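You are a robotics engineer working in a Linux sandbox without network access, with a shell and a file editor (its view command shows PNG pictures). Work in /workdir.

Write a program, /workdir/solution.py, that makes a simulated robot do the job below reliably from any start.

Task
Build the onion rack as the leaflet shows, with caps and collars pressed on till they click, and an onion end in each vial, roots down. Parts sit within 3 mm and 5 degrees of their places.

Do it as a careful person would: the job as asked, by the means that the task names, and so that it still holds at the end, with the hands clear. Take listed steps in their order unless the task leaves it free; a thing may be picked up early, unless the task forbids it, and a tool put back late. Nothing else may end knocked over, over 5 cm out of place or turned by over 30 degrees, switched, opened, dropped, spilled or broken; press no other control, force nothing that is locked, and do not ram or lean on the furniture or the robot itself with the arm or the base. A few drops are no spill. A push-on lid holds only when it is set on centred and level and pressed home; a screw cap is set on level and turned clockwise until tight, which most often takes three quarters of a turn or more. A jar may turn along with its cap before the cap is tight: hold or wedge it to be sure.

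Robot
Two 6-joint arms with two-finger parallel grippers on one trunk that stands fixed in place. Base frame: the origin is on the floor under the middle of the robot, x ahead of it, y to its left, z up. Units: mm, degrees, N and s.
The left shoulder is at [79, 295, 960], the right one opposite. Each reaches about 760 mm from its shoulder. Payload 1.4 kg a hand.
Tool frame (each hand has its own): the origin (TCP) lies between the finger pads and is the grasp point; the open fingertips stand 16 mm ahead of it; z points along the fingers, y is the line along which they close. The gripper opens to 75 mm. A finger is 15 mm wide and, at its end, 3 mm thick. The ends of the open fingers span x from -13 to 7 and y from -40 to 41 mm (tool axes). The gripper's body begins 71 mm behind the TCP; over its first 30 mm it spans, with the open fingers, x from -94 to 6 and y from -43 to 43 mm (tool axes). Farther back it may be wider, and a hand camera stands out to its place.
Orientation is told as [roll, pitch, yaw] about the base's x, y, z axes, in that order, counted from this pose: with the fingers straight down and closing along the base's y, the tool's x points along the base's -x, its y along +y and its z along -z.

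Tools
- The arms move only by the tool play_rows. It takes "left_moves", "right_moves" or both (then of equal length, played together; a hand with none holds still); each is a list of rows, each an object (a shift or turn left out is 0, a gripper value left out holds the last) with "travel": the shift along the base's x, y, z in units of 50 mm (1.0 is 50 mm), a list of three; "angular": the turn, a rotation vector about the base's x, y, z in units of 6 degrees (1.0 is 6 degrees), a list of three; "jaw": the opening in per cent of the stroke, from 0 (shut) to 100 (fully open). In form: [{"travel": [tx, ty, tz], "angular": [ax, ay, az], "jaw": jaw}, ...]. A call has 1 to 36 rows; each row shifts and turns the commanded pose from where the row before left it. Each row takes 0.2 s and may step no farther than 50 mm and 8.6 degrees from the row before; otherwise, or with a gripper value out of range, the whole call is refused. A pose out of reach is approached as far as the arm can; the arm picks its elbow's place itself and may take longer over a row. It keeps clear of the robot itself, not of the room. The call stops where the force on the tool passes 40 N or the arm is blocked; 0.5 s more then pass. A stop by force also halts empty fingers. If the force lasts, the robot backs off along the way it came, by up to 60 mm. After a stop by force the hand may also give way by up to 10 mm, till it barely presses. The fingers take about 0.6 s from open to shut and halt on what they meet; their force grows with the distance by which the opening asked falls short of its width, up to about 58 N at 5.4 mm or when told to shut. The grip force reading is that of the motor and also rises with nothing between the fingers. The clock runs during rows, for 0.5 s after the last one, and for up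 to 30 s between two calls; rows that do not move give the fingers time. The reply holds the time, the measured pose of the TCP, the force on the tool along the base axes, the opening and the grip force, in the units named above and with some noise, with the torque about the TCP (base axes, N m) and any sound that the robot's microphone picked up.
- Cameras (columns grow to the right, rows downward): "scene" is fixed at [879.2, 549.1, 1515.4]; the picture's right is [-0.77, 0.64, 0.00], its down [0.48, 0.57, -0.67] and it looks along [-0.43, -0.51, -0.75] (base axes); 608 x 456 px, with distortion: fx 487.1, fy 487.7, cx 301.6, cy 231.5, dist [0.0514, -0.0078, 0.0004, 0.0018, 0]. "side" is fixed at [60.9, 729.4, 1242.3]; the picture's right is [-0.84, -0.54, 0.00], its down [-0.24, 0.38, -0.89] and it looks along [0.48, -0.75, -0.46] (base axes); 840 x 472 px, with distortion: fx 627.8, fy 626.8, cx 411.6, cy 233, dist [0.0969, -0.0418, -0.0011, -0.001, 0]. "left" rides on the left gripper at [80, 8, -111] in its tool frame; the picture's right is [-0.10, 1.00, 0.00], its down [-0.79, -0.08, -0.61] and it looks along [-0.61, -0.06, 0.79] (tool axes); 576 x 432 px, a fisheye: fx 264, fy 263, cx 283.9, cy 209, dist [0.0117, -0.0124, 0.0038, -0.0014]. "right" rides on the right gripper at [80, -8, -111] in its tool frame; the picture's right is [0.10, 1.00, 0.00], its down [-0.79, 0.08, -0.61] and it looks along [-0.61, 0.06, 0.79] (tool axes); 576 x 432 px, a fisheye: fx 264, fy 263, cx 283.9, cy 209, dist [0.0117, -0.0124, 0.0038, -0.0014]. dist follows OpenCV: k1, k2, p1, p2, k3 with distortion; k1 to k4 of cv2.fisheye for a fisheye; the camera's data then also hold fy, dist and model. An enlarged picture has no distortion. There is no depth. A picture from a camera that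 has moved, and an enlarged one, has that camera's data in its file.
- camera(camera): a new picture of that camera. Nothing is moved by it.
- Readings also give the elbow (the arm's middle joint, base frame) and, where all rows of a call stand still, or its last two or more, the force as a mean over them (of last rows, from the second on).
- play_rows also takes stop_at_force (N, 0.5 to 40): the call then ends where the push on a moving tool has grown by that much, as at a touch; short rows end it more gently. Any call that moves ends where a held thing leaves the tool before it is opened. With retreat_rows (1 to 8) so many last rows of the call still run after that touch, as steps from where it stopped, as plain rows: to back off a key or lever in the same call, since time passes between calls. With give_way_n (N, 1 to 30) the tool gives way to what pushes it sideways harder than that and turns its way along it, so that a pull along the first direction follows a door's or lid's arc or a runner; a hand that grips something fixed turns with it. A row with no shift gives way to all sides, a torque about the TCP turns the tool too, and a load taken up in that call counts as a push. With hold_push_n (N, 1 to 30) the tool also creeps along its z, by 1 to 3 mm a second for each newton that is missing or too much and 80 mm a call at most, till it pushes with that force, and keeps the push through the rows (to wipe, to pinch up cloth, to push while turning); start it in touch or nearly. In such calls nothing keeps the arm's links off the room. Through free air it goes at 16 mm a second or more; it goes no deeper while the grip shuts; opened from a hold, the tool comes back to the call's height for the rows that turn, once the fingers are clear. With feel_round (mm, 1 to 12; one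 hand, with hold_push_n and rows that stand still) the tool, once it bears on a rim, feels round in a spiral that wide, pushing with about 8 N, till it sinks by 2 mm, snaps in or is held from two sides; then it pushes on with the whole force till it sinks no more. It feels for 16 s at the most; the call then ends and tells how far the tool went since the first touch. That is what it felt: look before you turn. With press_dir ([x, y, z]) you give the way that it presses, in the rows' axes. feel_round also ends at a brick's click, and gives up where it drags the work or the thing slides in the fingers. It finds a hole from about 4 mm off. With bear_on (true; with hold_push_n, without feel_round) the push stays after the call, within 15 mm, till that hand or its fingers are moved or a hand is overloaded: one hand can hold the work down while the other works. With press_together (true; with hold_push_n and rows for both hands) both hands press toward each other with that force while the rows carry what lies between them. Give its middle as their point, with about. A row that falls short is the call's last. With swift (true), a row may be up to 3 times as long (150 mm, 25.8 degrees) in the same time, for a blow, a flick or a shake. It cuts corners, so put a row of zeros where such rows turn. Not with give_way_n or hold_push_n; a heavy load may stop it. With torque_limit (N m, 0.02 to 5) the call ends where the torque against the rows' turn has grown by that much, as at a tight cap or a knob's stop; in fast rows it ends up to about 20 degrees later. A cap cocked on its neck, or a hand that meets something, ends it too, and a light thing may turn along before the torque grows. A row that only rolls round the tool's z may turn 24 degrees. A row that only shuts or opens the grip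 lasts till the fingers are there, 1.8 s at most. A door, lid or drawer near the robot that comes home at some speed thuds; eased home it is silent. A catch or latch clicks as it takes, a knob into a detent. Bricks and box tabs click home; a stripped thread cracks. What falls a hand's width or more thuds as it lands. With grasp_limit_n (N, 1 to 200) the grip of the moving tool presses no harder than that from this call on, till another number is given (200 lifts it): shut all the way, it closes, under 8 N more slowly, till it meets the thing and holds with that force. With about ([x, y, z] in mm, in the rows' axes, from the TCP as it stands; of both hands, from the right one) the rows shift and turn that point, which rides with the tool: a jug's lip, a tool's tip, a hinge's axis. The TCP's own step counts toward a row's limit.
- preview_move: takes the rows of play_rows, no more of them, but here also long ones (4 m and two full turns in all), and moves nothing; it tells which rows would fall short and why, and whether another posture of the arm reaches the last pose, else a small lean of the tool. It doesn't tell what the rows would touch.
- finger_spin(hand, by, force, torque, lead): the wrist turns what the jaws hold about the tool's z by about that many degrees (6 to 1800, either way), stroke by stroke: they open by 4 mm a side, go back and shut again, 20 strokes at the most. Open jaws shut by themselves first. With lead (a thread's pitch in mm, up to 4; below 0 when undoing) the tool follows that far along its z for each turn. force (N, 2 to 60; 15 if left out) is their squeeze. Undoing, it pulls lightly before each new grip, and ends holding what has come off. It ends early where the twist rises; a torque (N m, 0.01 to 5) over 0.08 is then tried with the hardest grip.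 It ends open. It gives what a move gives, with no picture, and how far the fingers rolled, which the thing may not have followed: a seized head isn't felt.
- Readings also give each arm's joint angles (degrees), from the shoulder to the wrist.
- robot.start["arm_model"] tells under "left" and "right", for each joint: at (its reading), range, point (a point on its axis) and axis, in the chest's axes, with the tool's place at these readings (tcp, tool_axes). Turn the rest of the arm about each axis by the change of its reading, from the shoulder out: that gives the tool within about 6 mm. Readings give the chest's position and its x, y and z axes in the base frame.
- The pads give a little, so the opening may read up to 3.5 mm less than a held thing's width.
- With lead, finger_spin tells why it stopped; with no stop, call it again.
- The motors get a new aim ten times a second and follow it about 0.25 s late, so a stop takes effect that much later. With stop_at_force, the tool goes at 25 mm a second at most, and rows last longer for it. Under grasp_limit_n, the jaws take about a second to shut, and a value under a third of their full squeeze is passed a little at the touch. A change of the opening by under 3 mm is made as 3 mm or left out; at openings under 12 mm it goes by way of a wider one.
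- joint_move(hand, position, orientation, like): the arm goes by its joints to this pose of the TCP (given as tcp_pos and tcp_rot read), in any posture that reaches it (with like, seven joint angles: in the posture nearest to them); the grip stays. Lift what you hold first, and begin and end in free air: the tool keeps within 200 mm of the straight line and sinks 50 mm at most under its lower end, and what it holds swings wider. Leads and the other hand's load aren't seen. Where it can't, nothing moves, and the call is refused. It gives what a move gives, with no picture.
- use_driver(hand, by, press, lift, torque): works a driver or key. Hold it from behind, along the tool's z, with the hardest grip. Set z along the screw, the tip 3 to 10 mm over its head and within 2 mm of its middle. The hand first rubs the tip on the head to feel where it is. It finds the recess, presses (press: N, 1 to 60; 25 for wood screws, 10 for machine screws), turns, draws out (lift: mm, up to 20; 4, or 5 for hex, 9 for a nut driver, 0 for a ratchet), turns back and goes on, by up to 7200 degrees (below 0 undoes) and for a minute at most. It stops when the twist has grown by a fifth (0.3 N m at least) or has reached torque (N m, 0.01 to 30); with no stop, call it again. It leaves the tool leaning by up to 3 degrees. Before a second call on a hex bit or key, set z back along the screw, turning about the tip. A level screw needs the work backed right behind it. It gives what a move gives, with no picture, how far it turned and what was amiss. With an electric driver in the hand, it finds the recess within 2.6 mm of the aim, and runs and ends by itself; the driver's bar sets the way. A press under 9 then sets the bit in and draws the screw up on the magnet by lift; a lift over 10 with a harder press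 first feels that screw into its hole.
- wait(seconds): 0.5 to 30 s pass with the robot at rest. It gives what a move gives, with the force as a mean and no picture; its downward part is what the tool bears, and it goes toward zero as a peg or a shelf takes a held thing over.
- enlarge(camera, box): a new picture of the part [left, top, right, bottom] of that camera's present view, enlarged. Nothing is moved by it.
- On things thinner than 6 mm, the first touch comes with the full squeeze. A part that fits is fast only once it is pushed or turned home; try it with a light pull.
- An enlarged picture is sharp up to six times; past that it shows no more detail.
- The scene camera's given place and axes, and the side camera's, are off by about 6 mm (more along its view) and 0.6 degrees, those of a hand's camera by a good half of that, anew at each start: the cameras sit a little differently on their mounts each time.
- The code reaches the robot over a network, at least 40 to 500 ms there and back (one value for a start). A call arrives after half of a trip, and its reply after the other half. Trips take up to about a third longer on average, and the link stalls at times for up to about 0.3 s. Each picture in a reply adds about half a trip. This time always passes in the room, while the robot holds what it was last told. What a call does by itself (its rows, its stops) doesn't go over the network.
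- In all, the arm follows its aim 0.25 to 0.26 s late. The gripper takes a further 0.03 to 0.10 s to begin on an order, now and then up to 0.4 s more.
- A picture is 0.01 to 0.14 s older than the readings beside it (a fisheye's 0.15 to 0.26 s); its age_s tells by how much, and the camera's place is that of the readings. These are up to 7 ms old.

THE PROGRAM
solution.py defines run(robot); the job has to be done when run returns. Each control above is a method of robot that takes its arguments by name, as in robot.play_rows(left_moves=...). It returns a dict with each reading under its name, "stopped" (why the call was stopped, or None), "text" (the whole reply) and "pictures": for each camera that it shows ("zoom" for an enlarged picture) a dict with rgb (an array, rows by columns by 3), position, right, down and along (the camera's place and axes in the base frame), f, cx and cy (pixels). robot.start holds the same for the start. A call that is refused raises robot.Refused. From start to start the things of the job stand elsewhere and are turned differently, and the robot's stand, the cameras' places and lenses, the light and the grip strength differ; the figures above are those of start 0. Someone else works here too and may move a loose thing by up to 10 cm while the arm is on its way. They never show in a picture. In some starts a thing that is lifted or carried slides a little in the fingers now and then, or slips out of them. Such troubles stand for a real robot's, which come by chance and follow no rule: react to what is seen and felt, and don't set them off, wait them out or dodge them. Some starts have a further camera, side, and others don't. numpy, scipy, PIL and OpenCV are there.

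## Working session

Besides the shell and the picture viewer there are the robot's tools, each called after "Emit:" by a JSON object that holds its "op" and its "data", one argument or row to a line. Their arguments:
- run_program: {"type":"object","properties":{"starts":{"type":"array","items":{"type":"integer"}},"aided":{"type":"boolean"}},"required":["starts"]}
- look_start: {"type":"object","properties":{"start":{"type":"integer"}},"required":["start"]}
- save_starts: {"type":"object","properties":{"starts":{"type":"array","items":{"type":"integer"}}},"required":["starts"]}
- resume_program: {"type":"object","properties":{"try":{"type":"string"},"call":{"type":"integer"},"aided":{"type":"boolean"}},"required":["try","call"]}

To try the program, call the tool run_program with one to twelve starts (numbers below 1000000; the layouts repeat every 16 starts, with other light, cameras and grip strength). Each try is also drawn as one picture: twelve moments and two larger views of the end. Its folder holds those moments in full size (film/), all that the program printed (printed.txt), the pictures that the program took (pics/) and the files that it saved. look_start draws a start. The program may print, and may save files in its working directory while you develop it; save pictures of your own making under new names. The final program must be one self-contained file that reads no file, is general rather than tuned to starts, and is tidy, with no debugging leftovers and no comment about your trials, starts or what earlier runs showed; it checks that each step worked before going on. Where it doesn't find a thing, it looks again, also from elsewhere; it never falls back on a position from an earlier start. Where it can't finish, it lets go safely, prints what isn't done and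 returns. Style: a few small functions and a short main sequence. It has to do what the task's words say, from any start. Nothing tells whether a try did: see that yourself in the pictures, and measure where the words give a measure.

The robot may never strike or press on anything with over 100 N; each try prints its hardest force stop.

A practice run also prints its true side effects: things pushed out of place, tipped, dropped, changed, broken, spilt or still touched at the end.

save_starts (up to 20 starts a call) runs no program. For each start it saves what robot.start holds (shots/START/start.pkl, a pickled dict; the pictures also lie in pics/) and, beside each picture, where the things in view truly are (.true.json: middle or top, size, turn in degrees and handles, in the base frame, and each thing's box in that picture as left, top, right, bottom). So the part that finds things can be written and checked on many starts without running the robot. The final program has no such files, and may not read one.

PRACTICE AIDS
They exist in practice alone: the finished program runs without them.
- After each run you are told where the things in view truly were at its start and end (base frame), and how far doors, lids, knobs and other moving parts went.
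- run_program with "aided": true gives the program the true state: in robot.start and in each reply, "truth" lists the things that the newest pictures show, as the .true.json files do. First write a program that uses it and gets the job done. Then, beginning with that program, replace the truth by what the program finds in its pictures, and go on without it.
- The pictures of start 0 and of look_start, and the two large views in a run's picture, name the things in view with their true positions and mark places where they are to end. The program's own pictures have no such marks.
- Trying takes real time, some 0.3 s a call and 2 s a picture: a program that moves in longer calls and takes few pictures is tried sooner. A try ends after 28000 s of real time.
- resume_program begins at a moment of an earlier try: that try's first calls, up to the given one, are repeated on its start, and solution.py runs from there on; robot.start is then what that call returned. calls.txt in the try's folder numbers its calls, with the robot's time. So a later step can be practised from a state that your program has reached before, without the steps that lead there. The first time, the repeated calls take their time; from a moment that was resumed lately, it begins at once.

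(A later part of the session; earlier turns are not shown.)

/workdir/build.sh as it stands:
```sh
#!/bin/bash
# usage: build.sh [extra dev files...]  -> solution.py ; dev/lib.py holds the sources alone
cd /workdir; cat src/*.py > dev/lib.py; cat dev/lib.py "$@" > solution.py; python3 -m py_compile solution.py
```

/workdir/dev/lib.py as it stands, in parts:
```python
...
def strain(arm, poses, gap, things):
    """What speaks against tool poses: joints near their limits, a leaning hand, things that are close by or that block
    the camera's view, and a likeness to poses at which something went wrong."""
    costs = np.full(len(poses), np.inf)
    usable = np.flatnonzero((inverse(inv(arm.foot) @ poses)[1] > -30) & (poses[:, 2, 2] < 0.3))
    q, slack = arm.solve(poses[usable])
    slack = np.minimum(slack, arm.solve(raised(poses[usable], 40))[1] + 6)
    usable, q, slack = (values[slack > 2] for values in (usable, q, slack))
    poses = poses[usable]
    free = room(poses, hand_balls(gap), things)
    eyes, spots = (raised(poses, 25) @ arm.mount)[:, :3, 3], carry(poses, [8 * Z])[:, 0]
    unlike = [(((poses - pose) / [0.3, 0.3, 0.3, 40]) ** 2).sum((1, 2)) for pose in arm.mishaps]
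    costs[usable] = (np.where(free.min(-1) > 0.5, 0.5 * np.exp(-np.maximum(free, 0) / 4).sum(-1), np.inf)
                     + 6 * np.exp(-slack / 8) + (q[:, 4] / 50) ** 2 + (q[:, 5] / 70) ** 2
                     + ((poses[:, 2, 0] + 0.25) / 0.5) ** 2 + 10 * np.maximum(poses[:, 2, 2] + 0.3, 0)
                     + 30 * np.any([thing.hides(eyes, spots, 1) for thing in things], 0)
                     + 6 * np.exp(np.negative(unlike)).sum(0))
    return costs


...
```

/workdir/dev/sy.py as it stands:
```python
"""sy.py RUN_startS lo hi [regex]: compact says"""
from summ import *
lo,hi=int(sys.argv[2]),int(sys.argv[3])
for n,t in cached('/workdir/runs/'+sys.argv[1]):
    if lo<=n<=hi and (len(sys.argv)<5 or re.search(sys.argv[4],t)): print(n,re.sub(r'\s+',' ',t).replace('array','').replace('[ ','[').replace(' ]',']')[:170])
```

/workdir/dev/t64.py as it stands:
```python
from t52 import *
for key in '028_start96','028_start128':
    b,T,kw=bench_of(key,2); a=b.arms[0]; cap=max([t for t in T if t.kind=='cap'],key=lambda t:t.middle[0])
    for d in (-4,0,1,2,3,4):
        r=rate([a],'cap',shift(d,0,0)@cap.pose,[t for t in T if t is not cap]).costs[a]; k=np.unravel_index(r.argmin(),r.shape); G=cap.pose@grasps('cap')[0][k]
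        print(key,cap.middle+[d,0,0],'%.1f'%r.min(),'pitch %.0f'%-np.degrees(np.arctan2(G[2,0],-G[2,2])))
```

```bash
cd /workdir; python - <<'EOF'
p='src/5_plan.py'; s=open(p).read()
s=s.replace("usable, q, slack = (values[slack > 2] for values in (usable, q, slack))","usable, q, slack = (values[slack > 0] for values in (usable, q, slack))")
s=s.replace("+ 6 * np.exp(-slack / 8) + (q[:, 4] / 50) ** 2","+ 6 * np.exp(-slack / 8) + 20 * (slack < 2) + (q[:, 4] / 50) ** 2")
open(p,'w').write(s)
EOF
./build.sh dev/logger.py dev/hooks.py; awk 'length>120' dev/lib.py; cd dev;  export OMP_NUM_THREADS=1 OPENBLAS_NUM_THREADS=1; python t64.py; python t_stock.py 028_start104 028_start113 027_start112 027_start77 023_start48 022_start55 | cut -c1-700; cd ..; cp -r src old/src_i
```

```text
028_start96 [772.01 241.69 748.66] 8.9 pitch 55
028_start96 [776.01 241.69 748.66] 31.6 pitch 55
028_start96 [777.01 241.69 748.66] 32.2 pitch 55
028_start96 [778.01 241.69 748.66] inf pitch -120
028_start96 [779.01 241.69 748.66] inf pitch -120
028_start96 [780.01 241.69 748.66] inf pitch -120
028_start128 [770.97 242.8  748.69] 6.0 pitch 55
028_start128 [774.97 242.8  748.69] 9.5 pitch 55
028_start128 [775.97 242.8  748.69] 10.4 pitch 55
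028_start128 [776.97 242.8  748.69] 11.0 pitch 55
028_start128 [777.97 242.8  748.69] 31.6 pitch 55
028_start128 [778.97 242.8  748.69] 32.2 pitch 55
028_start104 base 94 88 86 95 97 83 93 95 88 96 85 77 68 85 88 75 82 89 84 91 7s
   post +68x65:0/-2 +67x73:0/-0;   rail +73x78:1 -24x15:X -19x23:X -14x16:X;   cap +79x78:1 +79x67:2 -31x49:X -28x55:X;   vial +76x44:1 +71x52:1 +63x47:2 +47x48:1 -44x28:X -39x31:X -39x28:X;   collar +86x84:1 +85x87:1 +80x69:X +77x68:X -26x37:X -25x33:X -24x38:X;   onion +54x63:5 +53x67:2 +51x68:3 +49x62:3 -48x33:X -47x30:X -46x34:X; 11s
028_start113 base 91 96 86 93 93 88 93 95 88 96 96 85 90 95 93 85 94 95 90 98 8s
   post +68x77:1/-0 +58x71:5/1 -16x22:X;   rail +73x83:1 -19x15:X -19x18:X -19x13:X;   cap +79x64:1 +76x60:1 -31x42:X -28x48:X;   vial +79x41:2 +71x44:1 +60x49:0 +51x52:1 -45x35:X -42x30:30 -39x32:X;   collar +85x86:X +80x69:1 +80x62:1 +77x61:X -30x41:X -29x31:X -26x38:X;   onion +59x66:1 +57x56:7 +56x64:1 +55x61:2 -53x30:X -51x35:X -50x31:X; 11s
027_start112 base 99 96 94 96 99 87 97 100 96 98 99 98 92 98 97 93 98 98 96 99 7s
   post +68x72:1/-1 +64x80:1/-1;   rail +65x91:1 -16x19:X -16x14:X -16x14:X;   cap +76x80:1 +66x74:3 -27x48:X -27x41:X;   vial +79x47:2 +73x58:0 +60x46:2 +59x53:6 -42x40:X -38x32:X -35x40:30;   collar +86x88:2 +85x90:0 +84x86:X +81x83:X -28x34:X -27x35:X -25x37:X;   onion +56x64:3 +56x64:5 +55x56:8 +55x55:7 -51x27:X -50x29:X -50x27:X; 11s
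027_start77 base 97 95 93 92 99 90 99 99 93 98 95 94 86 94 95 85 94 95 90 97 8s
   post +57x73:3/1 +52x81:2/-0;   rail +61x84:2 -37x21:X -23x34:X -21x26:X;   cap +71x71:2 +69x76:3 -28x48:X -23x46:X;   vial +75x44:2 +71x46:3 +60x52:2 +51x50:1 -39x31:X -38x38:X -35x34:28;   collar +85x85:1 +80x75:X +80x65:X +79x71:3 -28x37:X -27x34:X -26x36:X;   onion +56x70:3 +56x63:5 +55x72:3 +55x65:9 -51x32:X -50x34:X -50x33:X; 13s
023_start48 base 99 96 94 96 99 93 98 99 96 98 96 89 83 94 95 84 94 95 90 97 8s
   post +68x73:0/-0 +64x81:1/-1;   rail +63x88:1 -16x18:X -16x15:X -16x16:X;   cap +78x70:2 +66x67:1 -28x43:X -26x47:X;   vial +78x44:2 +75x55:1 +59x50:7 +58x44:1 -43x37:X -36x34:X -35x31:X;   collar +85x83:1 +84x89:0 +84x87:X +80x73:X -27x37:X -26x35:X -24x35:X;   onion +55x59:4 +54x53:8 +54x60:2 +53x60:4 -50x27:X -48x27:X -48x29:X; 11s
022_start55 base 95 94 86 94 96 88 96 95 84 96 94 87 81 92 93 82 85 92 85 96 10s
   post +76x77:2/1 +64x77:2/-0;   rail +73x82:2 -19x18:X -15x16:X -15x13:X;   cap +80x69:2 +62x56:4 -30x50:X -28x36:X;   vial +68x45:5 +63x45:3 +58x50:3 +51x44:5 -41x41:X -40x36:X -37x36:X;   collar +84x87:X +83x79:0 +78x73:1 +75x61:X -26x35:X -25x33:X -24x37:X;   onion +52x65:1 +52x65:1 +52x64:1 +51x49:13 -47x28:X -47x38:X -47x34:X; 10s
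```

Emit:
{"op": "run_program", "data": {
  "starts": [107,96,114,115,116,117,118,119,120,121,122,124],
  "aided": true
}}

```text
start 107: the program ran to its end; ended at 856 s after 420 calls; force stops 0; side effects: none; picture: runs/029_start107/film.png
truly, at the start (base frame, mm): slate base middle [396.0, 55.0, 754.0], turned 108.0 degrees; square post middle [552.0, 11.0, 780.0], turned 16.0 degrees; square post middle [610.0, 358.0, 780.0], turned 147.0 degrees; vial rail middle [617.0, -30.0, 758.0], turned -90.0 degrees; growing vial middle [328.0, 341.0, 784.0], turned 146.0 degrees; green onion end middle [477.0, -223.0, 759.0], turned -100.0 degrees; growing vial middle [406.0, 276.0, 784.0], turned -113.0 degrees; green onion end middle [470.0, -262.0, 759.0], turned -100.0 degrees; growing vial middle [483.0, 363.0, 784.0], turned -64.0 degrees; green onion end middle [464.0, -302.0, 759.0], turned -100.0 degrees; growing vial middle [530.0, 220.0, 784.0], turned -88.0 degrees; green onion end middle [457.0, -341.0, 759.0], turned -100.0 degrees; post cap middle [604.0, 251.0, 749.0], turned -119.0 degrees; post cap middle [537.0, 164.0, 749.0], turned 100.0 degrees; vial collar middle [340.0, -289.0, 749.0], turned -154.0 degrees; vial collar middle [431.0, -456.0, 749.0], turned 166.0 degrees
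truly, at the end (base frame, mm): slate base middle [396.0, 55.0, 754.0], turned 108.0 degrees; square post middle [437.0, -71.0, 794.0], turned 18.0 degrees; square post middle [356.0, 180.0, 794.0], turned -162.0 degrees; vial rail middle [396.0, 54.0, 818.0], turned -72.0 degrees; growing vial middle [388.0, 82.0, 798.0], turned 104.0 degrees; green onion end middle [423.0, -23.0, 826.0], turned -119.0 degrees; growing vial middle [370.0, 135.0, 798.0], turned -147.0 degrees; green onion end middle [405.0, 27.0, 826.0], turned -104.0 degrees; growing vial middle [405.0, 28.0, 798.0], turned -119.0 degrees; green onion end middle [390.0, 84.0, 827.0], turned -80.0 degrees; growing vial middle [422.0, -25.0, 798.0], turned -112.0 degrees; green onion end middle [370.0, 137.0, 826.0], turned -44.0 degrees; post cap middle [437.0, -71.0, 833.0], turned -161.0 degrees; post cap middle [356.0, 180.0, 833.0], turned 128.0 degrees; vial collar middle [370.0, 135.0, 845.0], turned -38.0 degrees; vial collar middle [388.0, 82.0, 845.0], turned -119.0 degrees
The rack is built.

start 96: the program ran to its end; ended at 1227 s after 556 calls; force stops 0; side effects: none; picture: runs/029_start96/film.png
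truly, at the start (base frame, mm): slate base middle [530.0, -42.0, 754.0], turned -85.0 degrees; square post middle [412.0, 254.0, 780.0], turned -178.0 degrees; square post middle [413.0, -72.0, 780.0], turned -63.0 degrees; vial rail middle [686.0, 41.0, 758.0], turned -96.0 degrees; growing vial middle [402.0, 308.0, 784.0], turned -152.0 degrees; green onion end middle [566.0, -310.0, 759.0], turned -66.0 degrees; growing vial middle [415.0, 102.0, 784.0], turned -112.0 degrees; green onion end middle [583.0, -347.0, 759.0], turned -66.0 degrees; growing vial middle [594.0, 347.0, 784.0], turned -93.0 degrees; green onion end middle [600.0, -383.0, 759.0], turned -66.0 degrees; growing vial middle [523.0, 196.0, 784.0], turned 36.0 degrees; green onion end middle [616.0, -420.0, 759.0], turned -66.0 degrees; post cap middle [508.0, 300.0, 749.0], turned -124.0 degrees; post cap middle [772.0, 239.0, 749.0], turned -21.0 degrees; vial collar middle [419.0, -3.0, 749.0], turned -123.0 degrees; vial collar middle [429.0, -215.0, 749.0], turned -176.0 degrees
truly, at the end (base frame, mm): slate base middle [530.0, -42.0, 754.0], turned -85.0 degrees; square post middle [519.0, 89.0, 794.0], turned -86.0 degrees; square post middle [541.0, -174.0, 794.0], turned -85.0 degrees; vial rail middle [530.0, -43.0, 818.0], turned -85.0 degrees; growing vial middle [538.0, -126.0, 798.0], turned 160.0 degrees; green onion end middle [524.0, 44.0, 827.0], turned -84.0 degrees; growing vial middle [533.0, -70.0, 798.0], turned -138.0 degrees; green onion end middle [529.0, -13.0, 826.0], turned -98.0 degrees; growing vial middle [528.0, -15.0, 798.0], turned -141.0 degrees; green onion end middle [535.0, -69.0, 826.0], turned -109.0 degrees; growing vial middle [523.0, 42.0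, 798.0], turned 18.0 degrees; green onion end middle [537.0, -127.0, 827.0], turned -84.0 degrees; post cap middle [519.0, 89.0, 833.0], turned -169.0 degrees; post cap middle [541.0, -174.0, 833.0], turned -64.0 degrees; vial collar middle [523.0, 42.0, 845.0], turned -102.0 degrees; vial collar middle [537.0, -126.0, 845.0], turned -170.0 degrees
Looking again: the rail cannot be put in as it now sits in the hand.
Looking again: the rail cannot be put in as it now sits in the hand.
The rack is built.

start 114: the program ran to its end; ended at 909 s after 451 calls; force stops 0; side effects: none; picture: runs/029_start114/film.png
truly, at the start (base frame, mm): slate base middle [457.0, -144.0, 754.0], turned 85.0 degrees; square post middle [415.0, 171.0, 780.0], turned -16.0 degrees; square post middle [657.0, 204.0, 780.0], turned 155.0 degrees; vial rail middle [574.0, -146.0, 758.0], turned -96.0 degrees; growing vial middle [377.0, 249.0, 784.0], turned 163.0 degrees; green onion end middle [553.0, -363.0, 759.0], turned -75.0 degrees; growing vial middle [486.0, 166.0, 784.0], turned -72.0 degrees; green onion end middle [564.0, -402.0, 759.0], turned -75.0 degrees; growing vial middle [525.0, 241.0, 784.0], turned -104.0 degrees; green onion end middle [574.0, -441.0, 759.0], turned -75.0 degrees; growing vial middle [399.0, 74.0, 784.0], turned -79.0 degrees; green onion end middle [584.0, -479.0, 759.0], turned -75.0 degrees; post cap middle [660.0, 130.0, 749.0], turned 124.0 degrees; post cap middle [556.0, 64.0, 749.0], turned -47.0 degrees; vial collar middle [335.0, -198.0, 749.0], turned -135.0 degrees; vial collar middle [307.0, -380.0, 749.0], turned 105.0 degrees
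truly, at the end (base frame, mm): slate base middle [457.0, -144.0, 754.0], turned 85.0 degrees; square post middle [469.0, -13.0, 794.0], turned -5.0 degrees; square post middle [445.0, -275.0, 794.0], turned 85.0 degrees; vial rail middle [457.0, -143.0, 818.0], turned -95.0 degrees; growing vial middle [449.0, -228.0, 798.0], turned 140.0 degrees; green onion end middle [462.0, -62.0, 827.0], turned -111.0 degrees; growing vial middle [460.0, -117.0, 798.0], turned -100.0 degrees; green onion end middle [459.0, -114.0, 827.0], turned -101.0 degrees; growing vial middle [465.0, -61.0, 798.0], turned -142.0 degrees; green onion end middle [454.0, -171.0, 826.0], turned -110.0 degrees; growing vial middle [454.0, -172.0, 798.0], turned -111.0 degrees; green onion end middle [448.0, -228.0, 827.0], turned -151.0 degrees; post cap middle [445.0, -275.0, 833.0], turned 69.0 degrees; post cap middle [469.0, -13.0, 833.0], turned -53.0 degrees; vial collar middle [465.0, -61.0, 845.0], turned -119.0 degrees; vial collar middle [454.0, -172.0, 845.0], turned 160.0 degrees
The rack is built.

start 115: the program ran to its end; ended at 1129 s after 517 calls; force stops 0; side effects: none; picture: runs/029_start115/film.png
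truly, at the start (base frame, mm): slate base middle [483.0, -128.0, 754.0], turned -92.0 degrees; square post middle [401.0, -80.0, 780.0], turned 170.0 degrees; square post middle [650.0, 217.0, 780.0], turned 99.0 degrees; vial rail middle [611.0, -86.0, 758.0], turned 94.0 degrees; growing vial middle [351.0, 276.0, 784.0], turned -133.0 degrees; green onion end middle [588.0, -384.0, 759.0], turned -91.0 degrees; growing vial middle [355.0, 56.0, 784.0], turned -64.0 degrees; green onion end middle [587.0, -424.0, 759.0], turned -91.0 degrees; growing vial middle [390.0, 163.0, 784.0], turned 159.0 degrees; green onion end middle [586.0, -464.0, 759.0], turned -91.0 degrees; growing vial middle [452.0, 159.0, 784.0], turned 176.0 degrees; green onion end middle [585.0, -504.0, 759.0], turned -91.0 degrees; post cap middle [523.0, 117.0, 749.0], turned 87.0 degrees; post cap middle [707.0, 156.0, 749.0], turned 95.0 degrees; vial collar middle [474.0, -534.0, 749.0], turned -103.0 degrees; vial collar middle [461.0, -407.0, 749.0], turned -41.0 degrees
truly, at the end (base frame, mm): slate base middle [483.0, -128.0, 754.0], turned -92.0 degrees; square post middle [479.0, -259.0, 794.0], turned 178.0 degrees; square post middle [488.0, 5.0, 794.0], turned 88.0 degrees; vial rail middle [483.0, -127.0, 818.0], turned 88.0 degrees; growing vial middle [481.0, -211.0, 798.0], turned 172.0 degrees; green onion end middle [484.0, -157.0, 827.0], turned -147.0 degrees; growing vial middle [483.0, -156.0, 798.0], turned -98.0 degrees; green onion end middle [485.0, -99.0, 826.0], turned -144.0 degrees; growing vial middle [484.0, -100.0, 798.0], turned 133.0 degrees; green onion end middle [488.0, -45.0, 827.0], turned -138.0 degrees; growing vial middle [486.0, -43.0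, 798.0], turned 149.0 degrees; green onion end middle [483.0, -213.0, 827.0], turned -137.0 degrees; post cap middle [488.0, 5.0, 833.0], turned 97.0 degrees; post cap middle [479.0, -259.0, 833.0], turned 55.0 degrees; vial collar middle [484.0, -100.0, 845.0], turned -48.0 degrees; vial collar middle [481.0, -211.0, 845.0], turned -11.0 degrees
The rack is built.

start 116: the program ran to its end; ended at 920 s after 460 calls; force stops 0; side effects: none; picture: runs/029_start116/film.png
truly, at the start (base frame, mm): slate base middle [420.0, -120.0, 754.0], turned -88.0 degrees; square post middle [480.0, 180.0, 780.0], turned -178.0 degrees; square post middle [465.0, 245.0, 780.0], turned 133.0 degrees; vial rail middle [567.0, -196.0, 758.0], turned -80.0 degrees; growing vial middle [281.0, 253.0, 784.0], turned -83.0 degrees; green onion end middle [498.0, -406.0, 759.0], turned -82.0 degrees; growing vial middle [327.0, 195.0, 784.0], turned -31.0 degrees; green onion end middle [503.0, -446.0, 759.0], turned -82.0 degrees; growing vial middle [400.0, 199.0, 784.0], turned -60.0 degrees; green onion end middle [508.0, -486.0, 759.0], turned -82.0 degrees; growing vial middle [531.0, 29.0, 784.0], turned -163.0 degrees; green onion end middle [514.0, -525.0, 759.0], turned -82.0 degrees; post cap middle [501.0, 113.0, 749.0], turned 58.0 degrees; post cap middle [569.0, 177.0, 749.0], turned -16.0 degrees; vial collar middle [305.0, -256.0, 749.0], turned 63.0 degrees; vial collar middle [292.0, -347.0, 749.0], turned 12.0 degrees
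truly, at the end (base frame, mm): slate base middle [420.0, -120.0, 754.0], turned -88.0 degrees; square post middle [415.0, 12.0, 794.0], turned 92.0 degrees; square post middle [425.0, -252.0, 794.0], turned 92.0 degrees; vial rail middle [420.0, -121.0, 818.0], turned -88.0 degrees; growing vial middle [423.0, -204.0, 798.0], turned -118.0 degrees; green onion end middle [417.0, -34.0, 826.0], turned -91.0 degrees; growing vial middle [421.0, -148.0, 798.0], turned -66.0 degrees; green onion end middle [418.0, -93.0, 826.0], turned -110.0 degrees; growing vial middle [417.0, -36.0, 798.0], turned -90.0 degrees; green onion end middle [419.0, -149.0, 826.0], turned -114.0 degrees; growing vial middle [419.0, -93.0, 798.0], turned 174.0 degrees; green onion end middle [420.0, -205.0, 827.0], turned -124.0 degrees; post cap middle [425.0, -252.0, 833.0], turned 40.0 degrees; post cap middle [415.0, 12.0, 833.0], turned -45.0 degrees; vial collar middle [417.0, -36.0, 845.0], turned 86.0 degrees; vial collar middle [421.0, -148.0, 845.0], turned 61.0 degrees
The rack is built.

start 117: the program ran to its end; ended at 685 s after 338 calls; force stops 1, the hardest at 40 N; side effects: none; picture: runs/029_start117/film.png
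truly, at the start (base frame, mm): slate base middle [553.0, -55.0, 754.0], turned -96.0 degrees; square post middle [365.0, 12.0, 780.0], turned -158.0 degrees; square post middle [401.0, 169.0, 780.0], turned -149.0 degrees; vial rail middle [669.0, -17.0, 758.0], turned -86.0 degrees; growing vial middle [433.0, 358.0, 784.0], turned -54.0 degrees; green onion end middle [588.0, -259.0, 759.0], turned -90.0 degrees; growing vial middle [457.0, 268.0, 784.0], turned -100.0 degrees; green onion end middle [588.0, -299.0, 759.0], turned -90.0 degrees; growing vial middle [530.0, 283.0, 784.0], turned -86.0 degrees; green onion end middle [588.0, -339.0, 759.0], turned -90.0 degrees; growing vial middle [624.0, 252.0, 784.0], turned 49.0 degrees; green onion end middle [588.0, -379.0, 759.0], turned -90.0 degrees; post cap middle [550.0, 173.0, 749.0], turned -147.0 degrees; post cap middle [616.0, 178.0, 749.0], turned -44.0 degrees; vial collar middle [443.0, -176.0, 749.0], turned -137.0 degrees; vial collar middle [629.0, -486.0, 749.0], turned -112.0 degrees
truly, at the end (base frame, mm): slate base middle [553.0, -55.0, 754.0], turned -96.0 degrees; square post middle [539.0, -187.0, 794.0], turned 174.0 degrees; square post middle [567.0, 77.0, 794.0], turned -96.0 degrees; vial rail middle [557.0, -58.0, 829.0], turned -98.0 degrees; growing vial middle [433.0, 358.0, 784.0], turned -54.0 degrees; green onion end middle [588.0, -259.0, 759.0], turned -90.0 degrees; growing vial middle [457.0, 268.0, 784.0], turned -100.0 degrees; green onion end middle [588.0, -299.0, 759.0], turned -90.0 degrees; growing vial middle [530.0, 283.0, 784.0], turned -86.0 degrees; green onion end middle [588.0, -339.0, 759.0], turned -90.0 degrees; growing vial middle [624.0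, 252.0, 784.0], turned 49.0 degrees; green onion end middle [588.0, -379.0, 759.0], turned -90.0 degrees; post cap middle [550.0, 173.0, 749.0], turned -147.0 degrees; post cap middle [616.0, 178.0, 749.0], turned -44.0 degrees; vial collar middle [443.0, -176.0, 749.0], turned -137.0 degrees; vial collar middle [629.0, -486.0, 749.0], turned -112.0 degrees
Looking again: no hand can take the next rail to its place.
Looking again: no loose rail is to be seen.
Looking again: no loose rail is to be seen.
Looking again: no loose rail is to be seen.
Looking again: no loose rail is to be seen.
Looking again: no loose rail is to be seen.
Looking again: no loose rail is to be seen.
Looking again: no loose rail is to be seen.
Not done, because not every rail could be put in. Still to be put in: 1 x rail, 2 x cap, 4 x vial, 4 x collar, 4 x onion.

start 118: the program ran to its end; ended at 998 s after 442 calls; force stops 0; side effects: none; picture: runs/029_start118/film.png
truly, at the start (base frame, mm): slate base middle [451.0, -42.0, 754.0], turned -83.0 degrees; square post middle [529.0, 159.0, 780.0], turned 46.0 degrees; square post middle [345.0, 71.0, 780.0], turned -121.0 degrees; vial rail middle [577.0, -88.0, 758.0], turned -96.0 degrees; growing vial middle [278.0, 288.0, 784.0], turned -142.0 degrees; green onion end middle [497.0, -314.0, 759.0], turned -84.0 degrees; growing vial middle [325.0, 212.0, 784.0], turned -78.0 degrees; green onion end middle [502.0, -354.0, 759.0], turned -84.0 degrees; growing vial middle [456.0, 304.0, 784.0], turned -88.0 degrees; green onion end middle [506.0, -394.0, 759.0], turned -84.0 degrees; growing vial middle [303.0, 133.0, 784.0], turned -45.0 degrees; green onion end middle [511.0, -433.0, 759.0], turned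 -84.0 degrees; post cap middle [453.0, 228.0, 749.0], turned -61.0 degrees; post cap middle [544.0, 226.0, 749.0], turned -143.0 degrees; vial collar middle [402.0, -246.0, 749.0], turned 5.0 degrees; vial collar middle [348.0, -58.0, 749.0], turned 44.0 degrees
truly, at the end (base frame, mm): slate base middle [451.0, -42.0, 754.0], turned -83.0 degrees; square post middle [435.0, 88.0, 794.0], turned 97.0 degrees; square post middle [468.0, -174.0, 794.0], turned -173.0 degrees; vial rail middle [451.0, -43.0, 818.0], turned -83.0 degrees; growing vial middle [462.0, -126.0, 798.0], turned -179.0 degrees; green onion end middle [442.0, 41.0, 826.0], turned -81.0 degrees; growing vial middle [447.0, -15.0, 798.0], turned -94.0 degrees; green onion end middle [447.0, -15.0, 826.0], turned -97.0 degrees; growing vial middle [441.0, 41.0, 798.0], turned -117.0 degrees; green onion end middle [458.0, -70.0, 827.0], turned -117.0 degrees; growing vial middle [455.0, -71.0, 798.0], turned -80.0 degrees; green onion end middle [465.0, -126.0, 826.0], turned -119.0 degrees; post cap middle [468.0, -174.0, 833.0], turned -94.0 degrees; post cap middle [435.0, 88.0, 833.0], turned -156.0 degrees; vial collar middle [455.0, -71.0, 845.0], turned 60.0 degrees; vial collar middle [441.0, 41.0, 845.0], turned 73.0 degrees
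The rack is built.

start 119: the program ran to its end; ended at 997 s after 528 calls; force stops 0; side effects: none; picture: runs/029_start119/film.png
truly, at the start (base frame, mm): slate base middle [459.0, 18.0, 754.0], turned -100.0 degrees; square post middle [303.0, 427.0, 780.0], turned 152.0 degrees; square post middle [408.0, 214.0, 780.0], turned -46.0 degrees; vial rail middle [589.0, 1.0, 758.0], turned -83.0 degrees; growing vial middle [350.0, 266.0, 784.0], turned -59.0 degrees; green onion end middle [538.0, -209.0, 759.0], turned -90.0 degrees; growing vial middle [427.0, 294.0, 784.0], turned -64.0 degrees; green onion end middle [538.0, -249.0, 759.0], turned -90.0 degrees; growing vial middle [489.0, 414.0, 784.0], turned -113.0 degrees; green onion end middle [538.0, -289.0, 759.0], turned -90.0 degrees; growing vial middle [636.0, 208.0, 784.0], turned 46.0 degrees; green onion end middle [538.0, -329.0, 759.0], turned -90.0 degrees; post cap middle [554.0, 214.0, 749.0], turned 92.0 degrees; post cap middle [705.0, 283.0, 749.0], turned 160.0 degrees; vial collar middle [387.0, -403.0, 749.0], turned -17.0 degrees; vial collar middle [366.0, -263.0, 749.0], turned -101.0 degrees
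truly, at the end (base frame, mm): slate base middle [459.0, 18.0, 754.0], turned -100.0 degrees; square post middle [436.0, -112.0, 794.0], turned 170.0 degrees; square post middle [481.0, 148.0, 794.0], turned -10.0 degrees; vial rail middle [459.0, 18.0, 818.0], turned -100.0 degrees; growing vial middle [463.0, 46.0, 798.0], turned -68.0 degrees; green onion end middle [442.0, -66.0, 826.0], turned -127.0 degrees; growing vial middle [473.0, 101.0, 798.0], turned -101.0 degrees; green onion end middle [471.0, 102.0, 826.0], turned -101.0 degrees; growing vial middle [454.0, -9.0, 798.0], turned -176.0 degrees; green onion end middle [453.0, -9.0, 826.0], turned -115.0 degrees; growing vial middle [445.0, -65.0, 798.0], turned 3.0 degrees; green onion end middle [461.0, 45.0, 827.0], turned -123.0 degrees; post cap middle [481.0, 148.0, 833.0], turned 71.0 degrees; post cap middle [436.0, -112.0, 833.0], turned 111.0 degrees; vial collar middle [445.0, -65.0, 845.0], turned 23.0 degrees; vial collar middle [454.0, -9.0, 845.0], turned -61.0 degrees
Looking again: the fingers did not close properly on the onion.
Looking again: the onion is not where it was seen.
The rack is built.

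start 120: the program ran to its end; ended at 1233 s after 533 calls; force stops 0; side effects: none; picture: runs/029_start120/film.png
truly, at the start (base frame, mm): slate base middle [515.0, -61.0, 754.0], turned -89.0 degrees; square post middle [428.0, 24.0, 780.0], turned -13.0 degrees; square post middle [401.0, 107.0, 780.0], turned -15.0 degrees; vial rail middle [617.0, -97.0, 758.0], turned -91.0 degrees; growing vial middle [351.0, 302.0, 784.0], turned 76.0 degrees; green onion end middle [581.0, -302.0, 759.0], turned -89.0 degrees; growing vial middle [339.0, 146.0, 784.0], turned -111.0 degrees; green onion end middle [581.0, -342.0, 759.0], turned -89.0 degrees; growing vial middle [555.0, 262.0, 784.0], turned 97.0 degrees; green onion end middle [581.0, -382.0, 759.0], turned -89.0 degrees; growing vial middle [438.0, 207.0, 784.0], turned 148.0 degrees; green onion end middle [582.0, -422.0, 759.0], turned -89.0 degrees; post cap middle [531.0, 169.0, 749.0], turned -61.0 degrees; post cap middle [592.0, 107.0, 749.0], turned 100.0 degrees; vial collar middle [428.0, -108.0, 749.0], turned 73.0 degrees; vial collar middle [423.0, -204.0, 749.0], turned 104.0 degrees
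truly, at the end (base frame, mm): slate base middle [515.0, -61.0, 754.0], turned -89.0 degrees; square post middle [517.0, -193.0, 794.0], turned -88.0 degrees; square post middle [513.0, 71.0, 794.0], turned 1.0 degrees; vial rail middle [515.0, -60.0, 818.0], turned -89.0 degrees; growing vial middle [516.0, -145.0, 798.0], turned 49.0 degrees; green onion end middle [516.0, 24.0, 827.0], turned -61.0 degrees; growing vial middle [515.0, -89.0, 798.0], turned -143.0 degrees; green onion end middle [516.0, -34.0, 826.0], turned -80.0 degrees; growing vial middle [514.0, 23.0, 798.0], turned 57.0 degrees; green onion end middle [518.0, -146.0, 827.0], turned -88.0 degrees; growing vial middle [515.0, -33.0, 798.0], turned 115.0 degrees; green onion end middle [518.0, -91.0, 827.0], turned -136.0 degrees; post cap middle [513.0, 71.0, 833.0], turned -79.0 degrees; post cap middle [517.0, -193.0, 833.0], turned 102.0 degrees; vial collar middle [514.0, 23.0, 845.0], turned 104.0 degrees; vial collar middle [516.0, -145.0, 845.0], turned 115.0 degrees
Looking again: the onion is not where it was seen.
The rack is built.

start 121: the program ran to its end; ended at 1063 s after 555 calls; force stops 0; side effects: none; picture: runs/029_start121/film.png
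truly, at the start (base frame, mm): slate base middle [410.0, 12.0, 754.0], turned -89.0 degrees; square post middle [782.0, 214.0, 780.0], turned 64.0 degrees; square post middle [545.0, 229.0, 780.0], turned -36.0 degrees; vial rail middle [565.0, 34.0, 758.0], turned -87.0 degrees; growing vial middle [287.0, 384.0, 784.0], turned -91.0 degrees; green onion end middle [459.0, -205.0, 759.0], turned -72.0 degrees; growing vial middle [301.0, 250.0, 784.0], turned 63.0 degrees; green onion end middle [472.0, -243.0, 759.0], turned -72.0 degrees; growing vial middle [436.0, 373.0, 784.0], turned -23.0 degrees; green onion end middle [485.0, -281.0, 759.0], turned -72.0 degrees; growing vial middle [415.0, 297.0, 784.0], turned -151.0 degrees; green onion end middle [497.0, -319.0, 759.0], turned -72.0 degrees; post cap middle [496.0, 178.0, 749.0], turned -68.0 degrees; post cap middle [638.0, 257.0, 749.0], turned -152.0 degrees; vial collar middle [528.0, -407.0, 749.0], turned 177.0 degrees; vial collar middle [312.0, 81.0, 749.0], turned -81.0 degrees
truly, at the end (base frame, mm): slate base middle [410.0, 12.0, 754.0], turned -89.0 degrees; square post middle [413.0, -120.0, 794.0], turned 1.0 degrees; square post middle [407.0, 144.0, 794.0], turned 1.0 degrees; vial rail middle [410.0, 11.0, 818.0], turned -89.0 degrees; growing vial middle [412.0, -72.0, 798.0], turned -170.0 degrees; green onion end middle [409.0, 94.0, 827.0], turned -53.0 degrees; growing vial middle [411.0, -16.0, 798.0], turned 36.0 degrees; green onion end middle [411.0, 41.0, 826.0], turned -91.0 degrees; growing vial middle [410.0, 39.0, 798.0], turned -79.0 degrees; green onion end middle [409.0, -15.0, 826.0], turned -110.0 degrees; growing vial middle [408.0, 96.0, 798.0], turned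 166.0 degrees; green onion end middle [412.0, -71.0, 827.0], turned -11.0 degrees; post cap middle [407.0, 144.0, 833.0], turned -76.0 degrees; post cap middle [413.0, -120.0, 833.0], turned 169.0 degrees; vial collar middle [412.0, -72.0, 845.0], turned -145.0 degrees; vial collar middle [411.0, -16.0, 845.0], turned -117.0 degrees
Looking again: the post does not go into its place.
The rack is built.

start 122: the program ran to its end; ended at 862 s after 451 calls; force stops 0; side effects: none; picture: runs/029_start122/film.png
truly, at the start (base frame, mm): slate base middle [451.0, -95.0, 754.0], turned -83.0 degrees; square post middle [292.0, 75.0, 780.0], turned 53.0 degrees; square post middle [559.0, 318.0, 780.0], turned -117.0 degrees; vial rail middle [567.0, -69.0, 758.0], turned -88.0 degrees; growing vial middle [306.0, 292.0, 784.0], turned -32.0 degrees; green onion end middle [433.0, -353.0, 759.0], turned -83.0 degrees; growing vial middle [348.0, 100.0, 784.0], turned -55.0 degrees; green onion end middle [438.0, -392.0, 759.0], turned -83.0 degrees; growing vial middle [519.0, 263.0, 784.0], turned 27.0 degrees; green onion end middle [444.0, -432.0, 759.0], turned -83.0 degrees; growing vial middle [429.0, 157.0, 784.0], turned -22.0 degrees; green onion end middle [449.0, -472.0, 759.0], turned -83.0 degrees; post cap middle [467.0, 104.0, 749.0], turned -8.0 degrees; post cap middle [597.0, 206.0, 749.0], turned 153.0 degrees; vial collar middle [319.0, -383.0, 749.0], turned -90.0 degrees; vial collar middle [272.0, -44.0, 749.0], turned -106.0 degrees
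truly, at the end (base frame, mm): slate base middle [451.0, -95.0, 754.0], turned -83.0 degrees; square post middle [468.0, -225.0, 794.0], turned 7.0 degrees; square post middle [435.0, 36.0, 794.0], turned -83.0 degrees; vial rail middle [451.0, -94.0, 818.0], turned -83.0 degrees; growing vial middle [462.0, -178.0, 798.0], turned -64.0 degrees; green onion end middle [441.0, -11.0, 826.0], turned -34.0 degrees; growing vial middle [455.0, -123.0, 798.0], turned -90.0 degrees; green onion end middle [446.0, -68.0, 827.0], turned -102.0 degrees; growing vial middle [448.0, -67.0, 798.0], turned -8.0 degrees; green onion end middle [454.0, -124.0, 826.0], turned -118.0 degrees; growing vial middle [441.0, -11.0, 798.0], turned -47.0 degrees; green onion end middle [462.0, -176.0, 827.0], turned -56.0 degrees; post cap middle [468.0, -225.0, 833.0], turned -121.0 degrees; post cap middle [435.0, 36.0, 833.0], turned 130.0 degrees; vial collar middle [462.0, -178.0, 845.0], turned -65.0 degrees; vial collar middle [441.0, -11.0, 845.0], turned -88.0 degrees
The rack is built.

start 124: the program ran to its end; ended at 817 s after 422 calls; force stops 0; side effects: none; picture: runs/029_start124/film.png
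truly, at the start (base frame, mm): slate base middle [506.0, -56.0, 754.0], turned -88.0 degrees; square post middle [418.0, -6.0, 780.0], turned 107.0 degrees; square post middle [502.0, 235.0, 780.0], turned -7.0 degrees; vial rail middle [622.0, -103.0, 758.0], turned -87.0 degrees; growing vial middle [350.0, 284.0, 784.0], turned -72.0 degrees; green onion end middle [455.0, -295.0, 759.0], turned -69.0 degrees; growing vial middle [387.0, 176.0, 784.0], turned -87.0 degrees; green onion end middle [469.0, -332.0, 759.0], turned -69.0 degrees; growing vial middle [472.0, 294.0, 784.0], turned -67.0 degrees; green onion end middle [484.0, -369.0, 759.0], turned -69.0 degrees; growing vial middle [495.0, 167.0, 784.0], turned 152.0 degrees; green onion end middle [498.0, -407.0, 759.0], turned -69.0 degrees; post cap middle [558.0, 135.0, 749.0], turned 157.0 degrees; post cap middle [634.0, 119.0, 749.0], turned -161.0 degrees; vial collar middle [346.0, -30.0, 749.0], turned -88.0 degrees; vial collar middle [654.0, -373.0, 749.0], turned 135.0 degrees
truly, at the end (base frame, mm): slate base middle [506.0, -56.0, 754.0], turned -88.0 degrees; square post middle [511.0, -188.0, 794.0], turned 92.0 degrees; square post middle [501.0, 76.0, 794.0], turned 2.0 degrees; vial rail middle [506.0, -57.0, 818.0], turned -88.0 degrees; growing vial middle [509.0, -140.0, 798.0], turned -103.0 degrees; green onion end middle [505.0, -85.0, 827.0], turned -63.0 degrees; growing vial middle [507.0, -84.0, 798.0], turned -110.0 degrees; green onion end middle [500.0, 28.0, 826.0], turned -61.0 degrees; growing vial middle [502.0, 28.0, 798.0], turned -102.0 degrees; green onion end middle [504.0, -26.0, 827.0], turned -63.0 degrees; growing vial middle [505.0, -28.0, 798.0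], turned 136.0 degrees; green onion end middle [511.0, -139.0, 827.0], turned -45.0 degrees; post cap middle [501.0, 76.0, 833.0], turned 119.0 degrees; post cap middle [511.0, -188.0, 833.0], turned -168.0 degrees; vial collar middle [502.0, 28.0, 845.0], turned -65.0 degrees; vial collar middle [505.0, -28.0, 845.0], turned 177.0 degrees
The rack is built.
```

```bash
cd /workdir/dev; export OMP_NUM_THREADS=1 OPENBLAS_NUM_THREADS=1; python summ.py 029 | cut -c1-240; python sy.py 029_start117 0 170 | cut -c1-250 | tail -22
```

```text
== tart107
== tart114
250 collar r p15>15 pk.76 g32 s.72/.72() E!6.4 s.70/.69() E P
== tart115
124 cap l p21>21 pk.87 g22 s.86/.64(-1,0,2;2) E!6.5 s.96/.59(-1,-0,2;3) E P
218 vial r p27>27 pk.81 g30 s.62/.66(-0,1,1;8) E S!13.0 s.65/.59(-1,-0,1;8) E S ok.89
== tart116
250 collar r p12>12 pk.80 g32 s.73/.69() E!6.2 s.73/.74() E!7.4 s.70/.66() E!7.3 s.75/.73() E!7.0 s.71/.80() E P
== tart117
103 rail r p42>42 !110:stopped_in_row_4_(right_hand):_the pk.81 g21 s.75/.63(0,0,0;1) E S !REJECTED.90 !127:no_hand_can_take_the_next_rail_to_ !157:no_loose_rail_is_to_be_seen !187:no_loose_rail_is_to_be_seen !217:no_loose_rail_is_to_be_see
== tart118
146 cap r p42>42 pk.78 g22 s.91/.62(3,0,-1;2) E!10.8 s.91/.61(1,-1,0;1) E P
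323 collar r p9>9 pk.78 g32 s.70/.63(-12,50,-22;0) E!4.6 s.70/.67(-11,51,-23;0) E P
== tart119
225 vial l p3>3 pk.88 g30 s.86/.75(-1,2,1;8) E S!12.1 s.89/.67(-1,1,0;8) E S ok.95
367 onion r p3>93 pk.82 g10 s.57/.72(4,-1,-2;3) E!95.0 s.59/.68(4,-1,-2;2) E!93.5 s.63/.68(4,-1,-0;3) E S ok.99
411 onion r p3>93 !420:the_fingers_did_not_close_properly
472 onion r* p30>30 !474:the_onion_is_not_where_it_was_seen
== tart120
83 post r p15>15 pk.85 g25 s.80/.91(-1,-1,-1;8) E!13.2 s.79/.92(-0,-0,-1;8) E S ok.79
436 onion l p-18>72 !439:the_onion_is_not_where_it_was_seen
== tart121
83 post l p63>63 pk.86 g24 s.51/.97(1,1,-2;9) E!14.9 s.53/.96(2,2,-2;10) E!15.0 s.50/.96(2,2,-1;10) E!14.8 s.49/.98(2,-0,-1;9) E!14.7 s.51/.96(1,0,-2;10) E!14.4 !137:the_post_does_not_go_into_its_plac down(2,-2,0;0)
383 collar l p30>30 pk.74 g32 s.81/.75(-4,-53,-23;0) E!6.6 s.79/.64(-3,-54,-24;1) E!6.6 s.81/.67(-3,-56,-25;0) E!7.3 s.82/.67(3,-52,-22;1) E!7.2 s.80/.71(-2,-50,-22;0) E P
530 onion r p-6>84 pk.86 g10 s.74/.59(0,-0,-1;1) E S !ok.83
== tart122
331 collar r p6>6 pk.79 g32 s.73/.71(0,1,-1;7) E!7.6 s.73/.65(-0,1,1;6) E P
== tart124
== start96
103 rail l p42>42 pk.86 g22 !113:the_rail_cannot_be_put_in_as_it_no s.86/.79(-0,-1,-0;26) down(-1,2,-5;0)
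163 rail l p30>30 pk.92 g21 !174:the_rail_cannot_be_put_in_as_it_no s.85/.80(1,-1,1;15) down(-2,-1,0;0)
266 cap l p55>55 pk.79 g22 s1.00/.61(1,-2,-1;1) E!8.3 s1.00/.68(-1,0,1;1) E P
74  sight load 0.79 [0.4 -0.1 -0.6 0.1 0.6 -0.2] rack 0.95 [0.7 0.2 0.4] tilt 7 true (([-0.2, 0.7, -1.2]), 8)
77  enter True h 1.6 [-0.6 -0.1 1.5 0.1 0.2 -0.1] F [4.3, -0.4, 3.8] gap 25.0 clicks 0 true (([-0.2, -0.7, -0.]), 1)
78  sink True h 1.6 [-0.6 -0. 1.5 0.1 0.2 -0.1] F [4.2, 0.1, 3.6] gap 25.0 clicks 0 true (([-0.2, -0.7, -0.]), 1)
82  CHECK post 0.78 [-0.3 0.1 1.8 -0.2 -0.4 -0.] true (([-0.2, 0.3, 0.]), 0) calls 1 ok
82 PLAN post left final [403 167 780] -> [571 76 754] cost 1.0 pitch 24>24 hold [0. 2.8 55.4] t=47 cpu 0
91  picked: moved [0.5 -0.2 1.1] share 0.86 gap 25.0 load [0.1 0. 0.4] true (([1.7, 3. , -1.]), 0)
93  sight load 0.86 [-0.6 -0.6 0.3 0.6 -0.7 -0.1] rack 0.98 [-1.7 0.4 -1.2] tilt 9 true (([0.1, 0.3, -1.]), 8)
95  sight load 0.80 [-0. 0. 0.4 0. 0.2 0.2] rack 0.98 [0.1 -0.2 0.1] tilt 8 true (([-1. , 0.4, -0.4]), 7)
98  enter True h -0.4 [1.4 -0.3 -0.5 -0.1 -0.1 0.3] F [4.8, -1.6, 4.8] gap 25.0 clicks 0 true (([0.2, 0.7, -0.]), 0)
99  sink True h -0.4 [1.4 -0.3 -0.5 -0.1 -0.1 0.3] F [4.7, -2.0, 4.0] gap 25.0 clicks 0 true (([0.2, 0.7, -0.]), 0)
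103  CHECK post 0.80 [-0.4 0.7 0.8 0.5 0.1 -0.1] true (([0.2, 0.7, -0.]), 0) calls 1 ok
103 PLAN rail right final [671 -17 757] -> [556 -55 811] cost 17.6 pitch 42>42 hold [-56. 7.8 12.8] t=141 cpu 0
110 STOP stopped in row 4 (right hand): the force on the tool passed 
112  picked: moved [0.1 2.7 -3.2] share 0.81 gap 21.4 load [0.9 0. 1.7] true (([4.5, -1.7, -4.8]), 26)
114  sight load 0.74 [-1.6 -0.2 9.5 0.7 -24.8 -0.4] rack 0.58 [0.4 -1.8 0.5] tilt 25 true (([0.3, 1. , -0.9]), 26)
116  sight load 0.75 [-0. 0.2 0.2 0.2 -0.6 0.1] rack 0.63 [-0.2 2.2 -0.3] tilt 1 true (([0.4, 0.5, 0.1]), 1)
119  enter True h 15.6 [4.4 3.4 12.2 1.1 -1.2 -0.] F [6.7, 1.0, 5.6] gap 21.4 clicks 0 true (([5.3, 3. , 15.9]), 4)
120  sink True h 15.3 [4.2 3.1 11.7 1.2 -1. -0.1] F [3.0, 0.3, 7.6] gap 21.4 clicks 0 true (([5.3, 2. , 15.9]), 4)
127  CHECK rail 0.90 [3.8 -2.4 11.2 4.5 -0.3 -1.6] true (([4.1, -2.9, 11.]), 5) calls 4 REJECTED
127 TROUBLE no hand can take the next rail to its place
157 STOCK 7s base [555.1 -53.2 754.] [0.66, 0.46, 0.63, 0.53] rack 3 cap[552, 172] cap[618, 177] collar[455, -353] collar[445, -177] collar[475, -293] collar[629, -486] onion
157 TROUBLE no loose rail is to be seen
```

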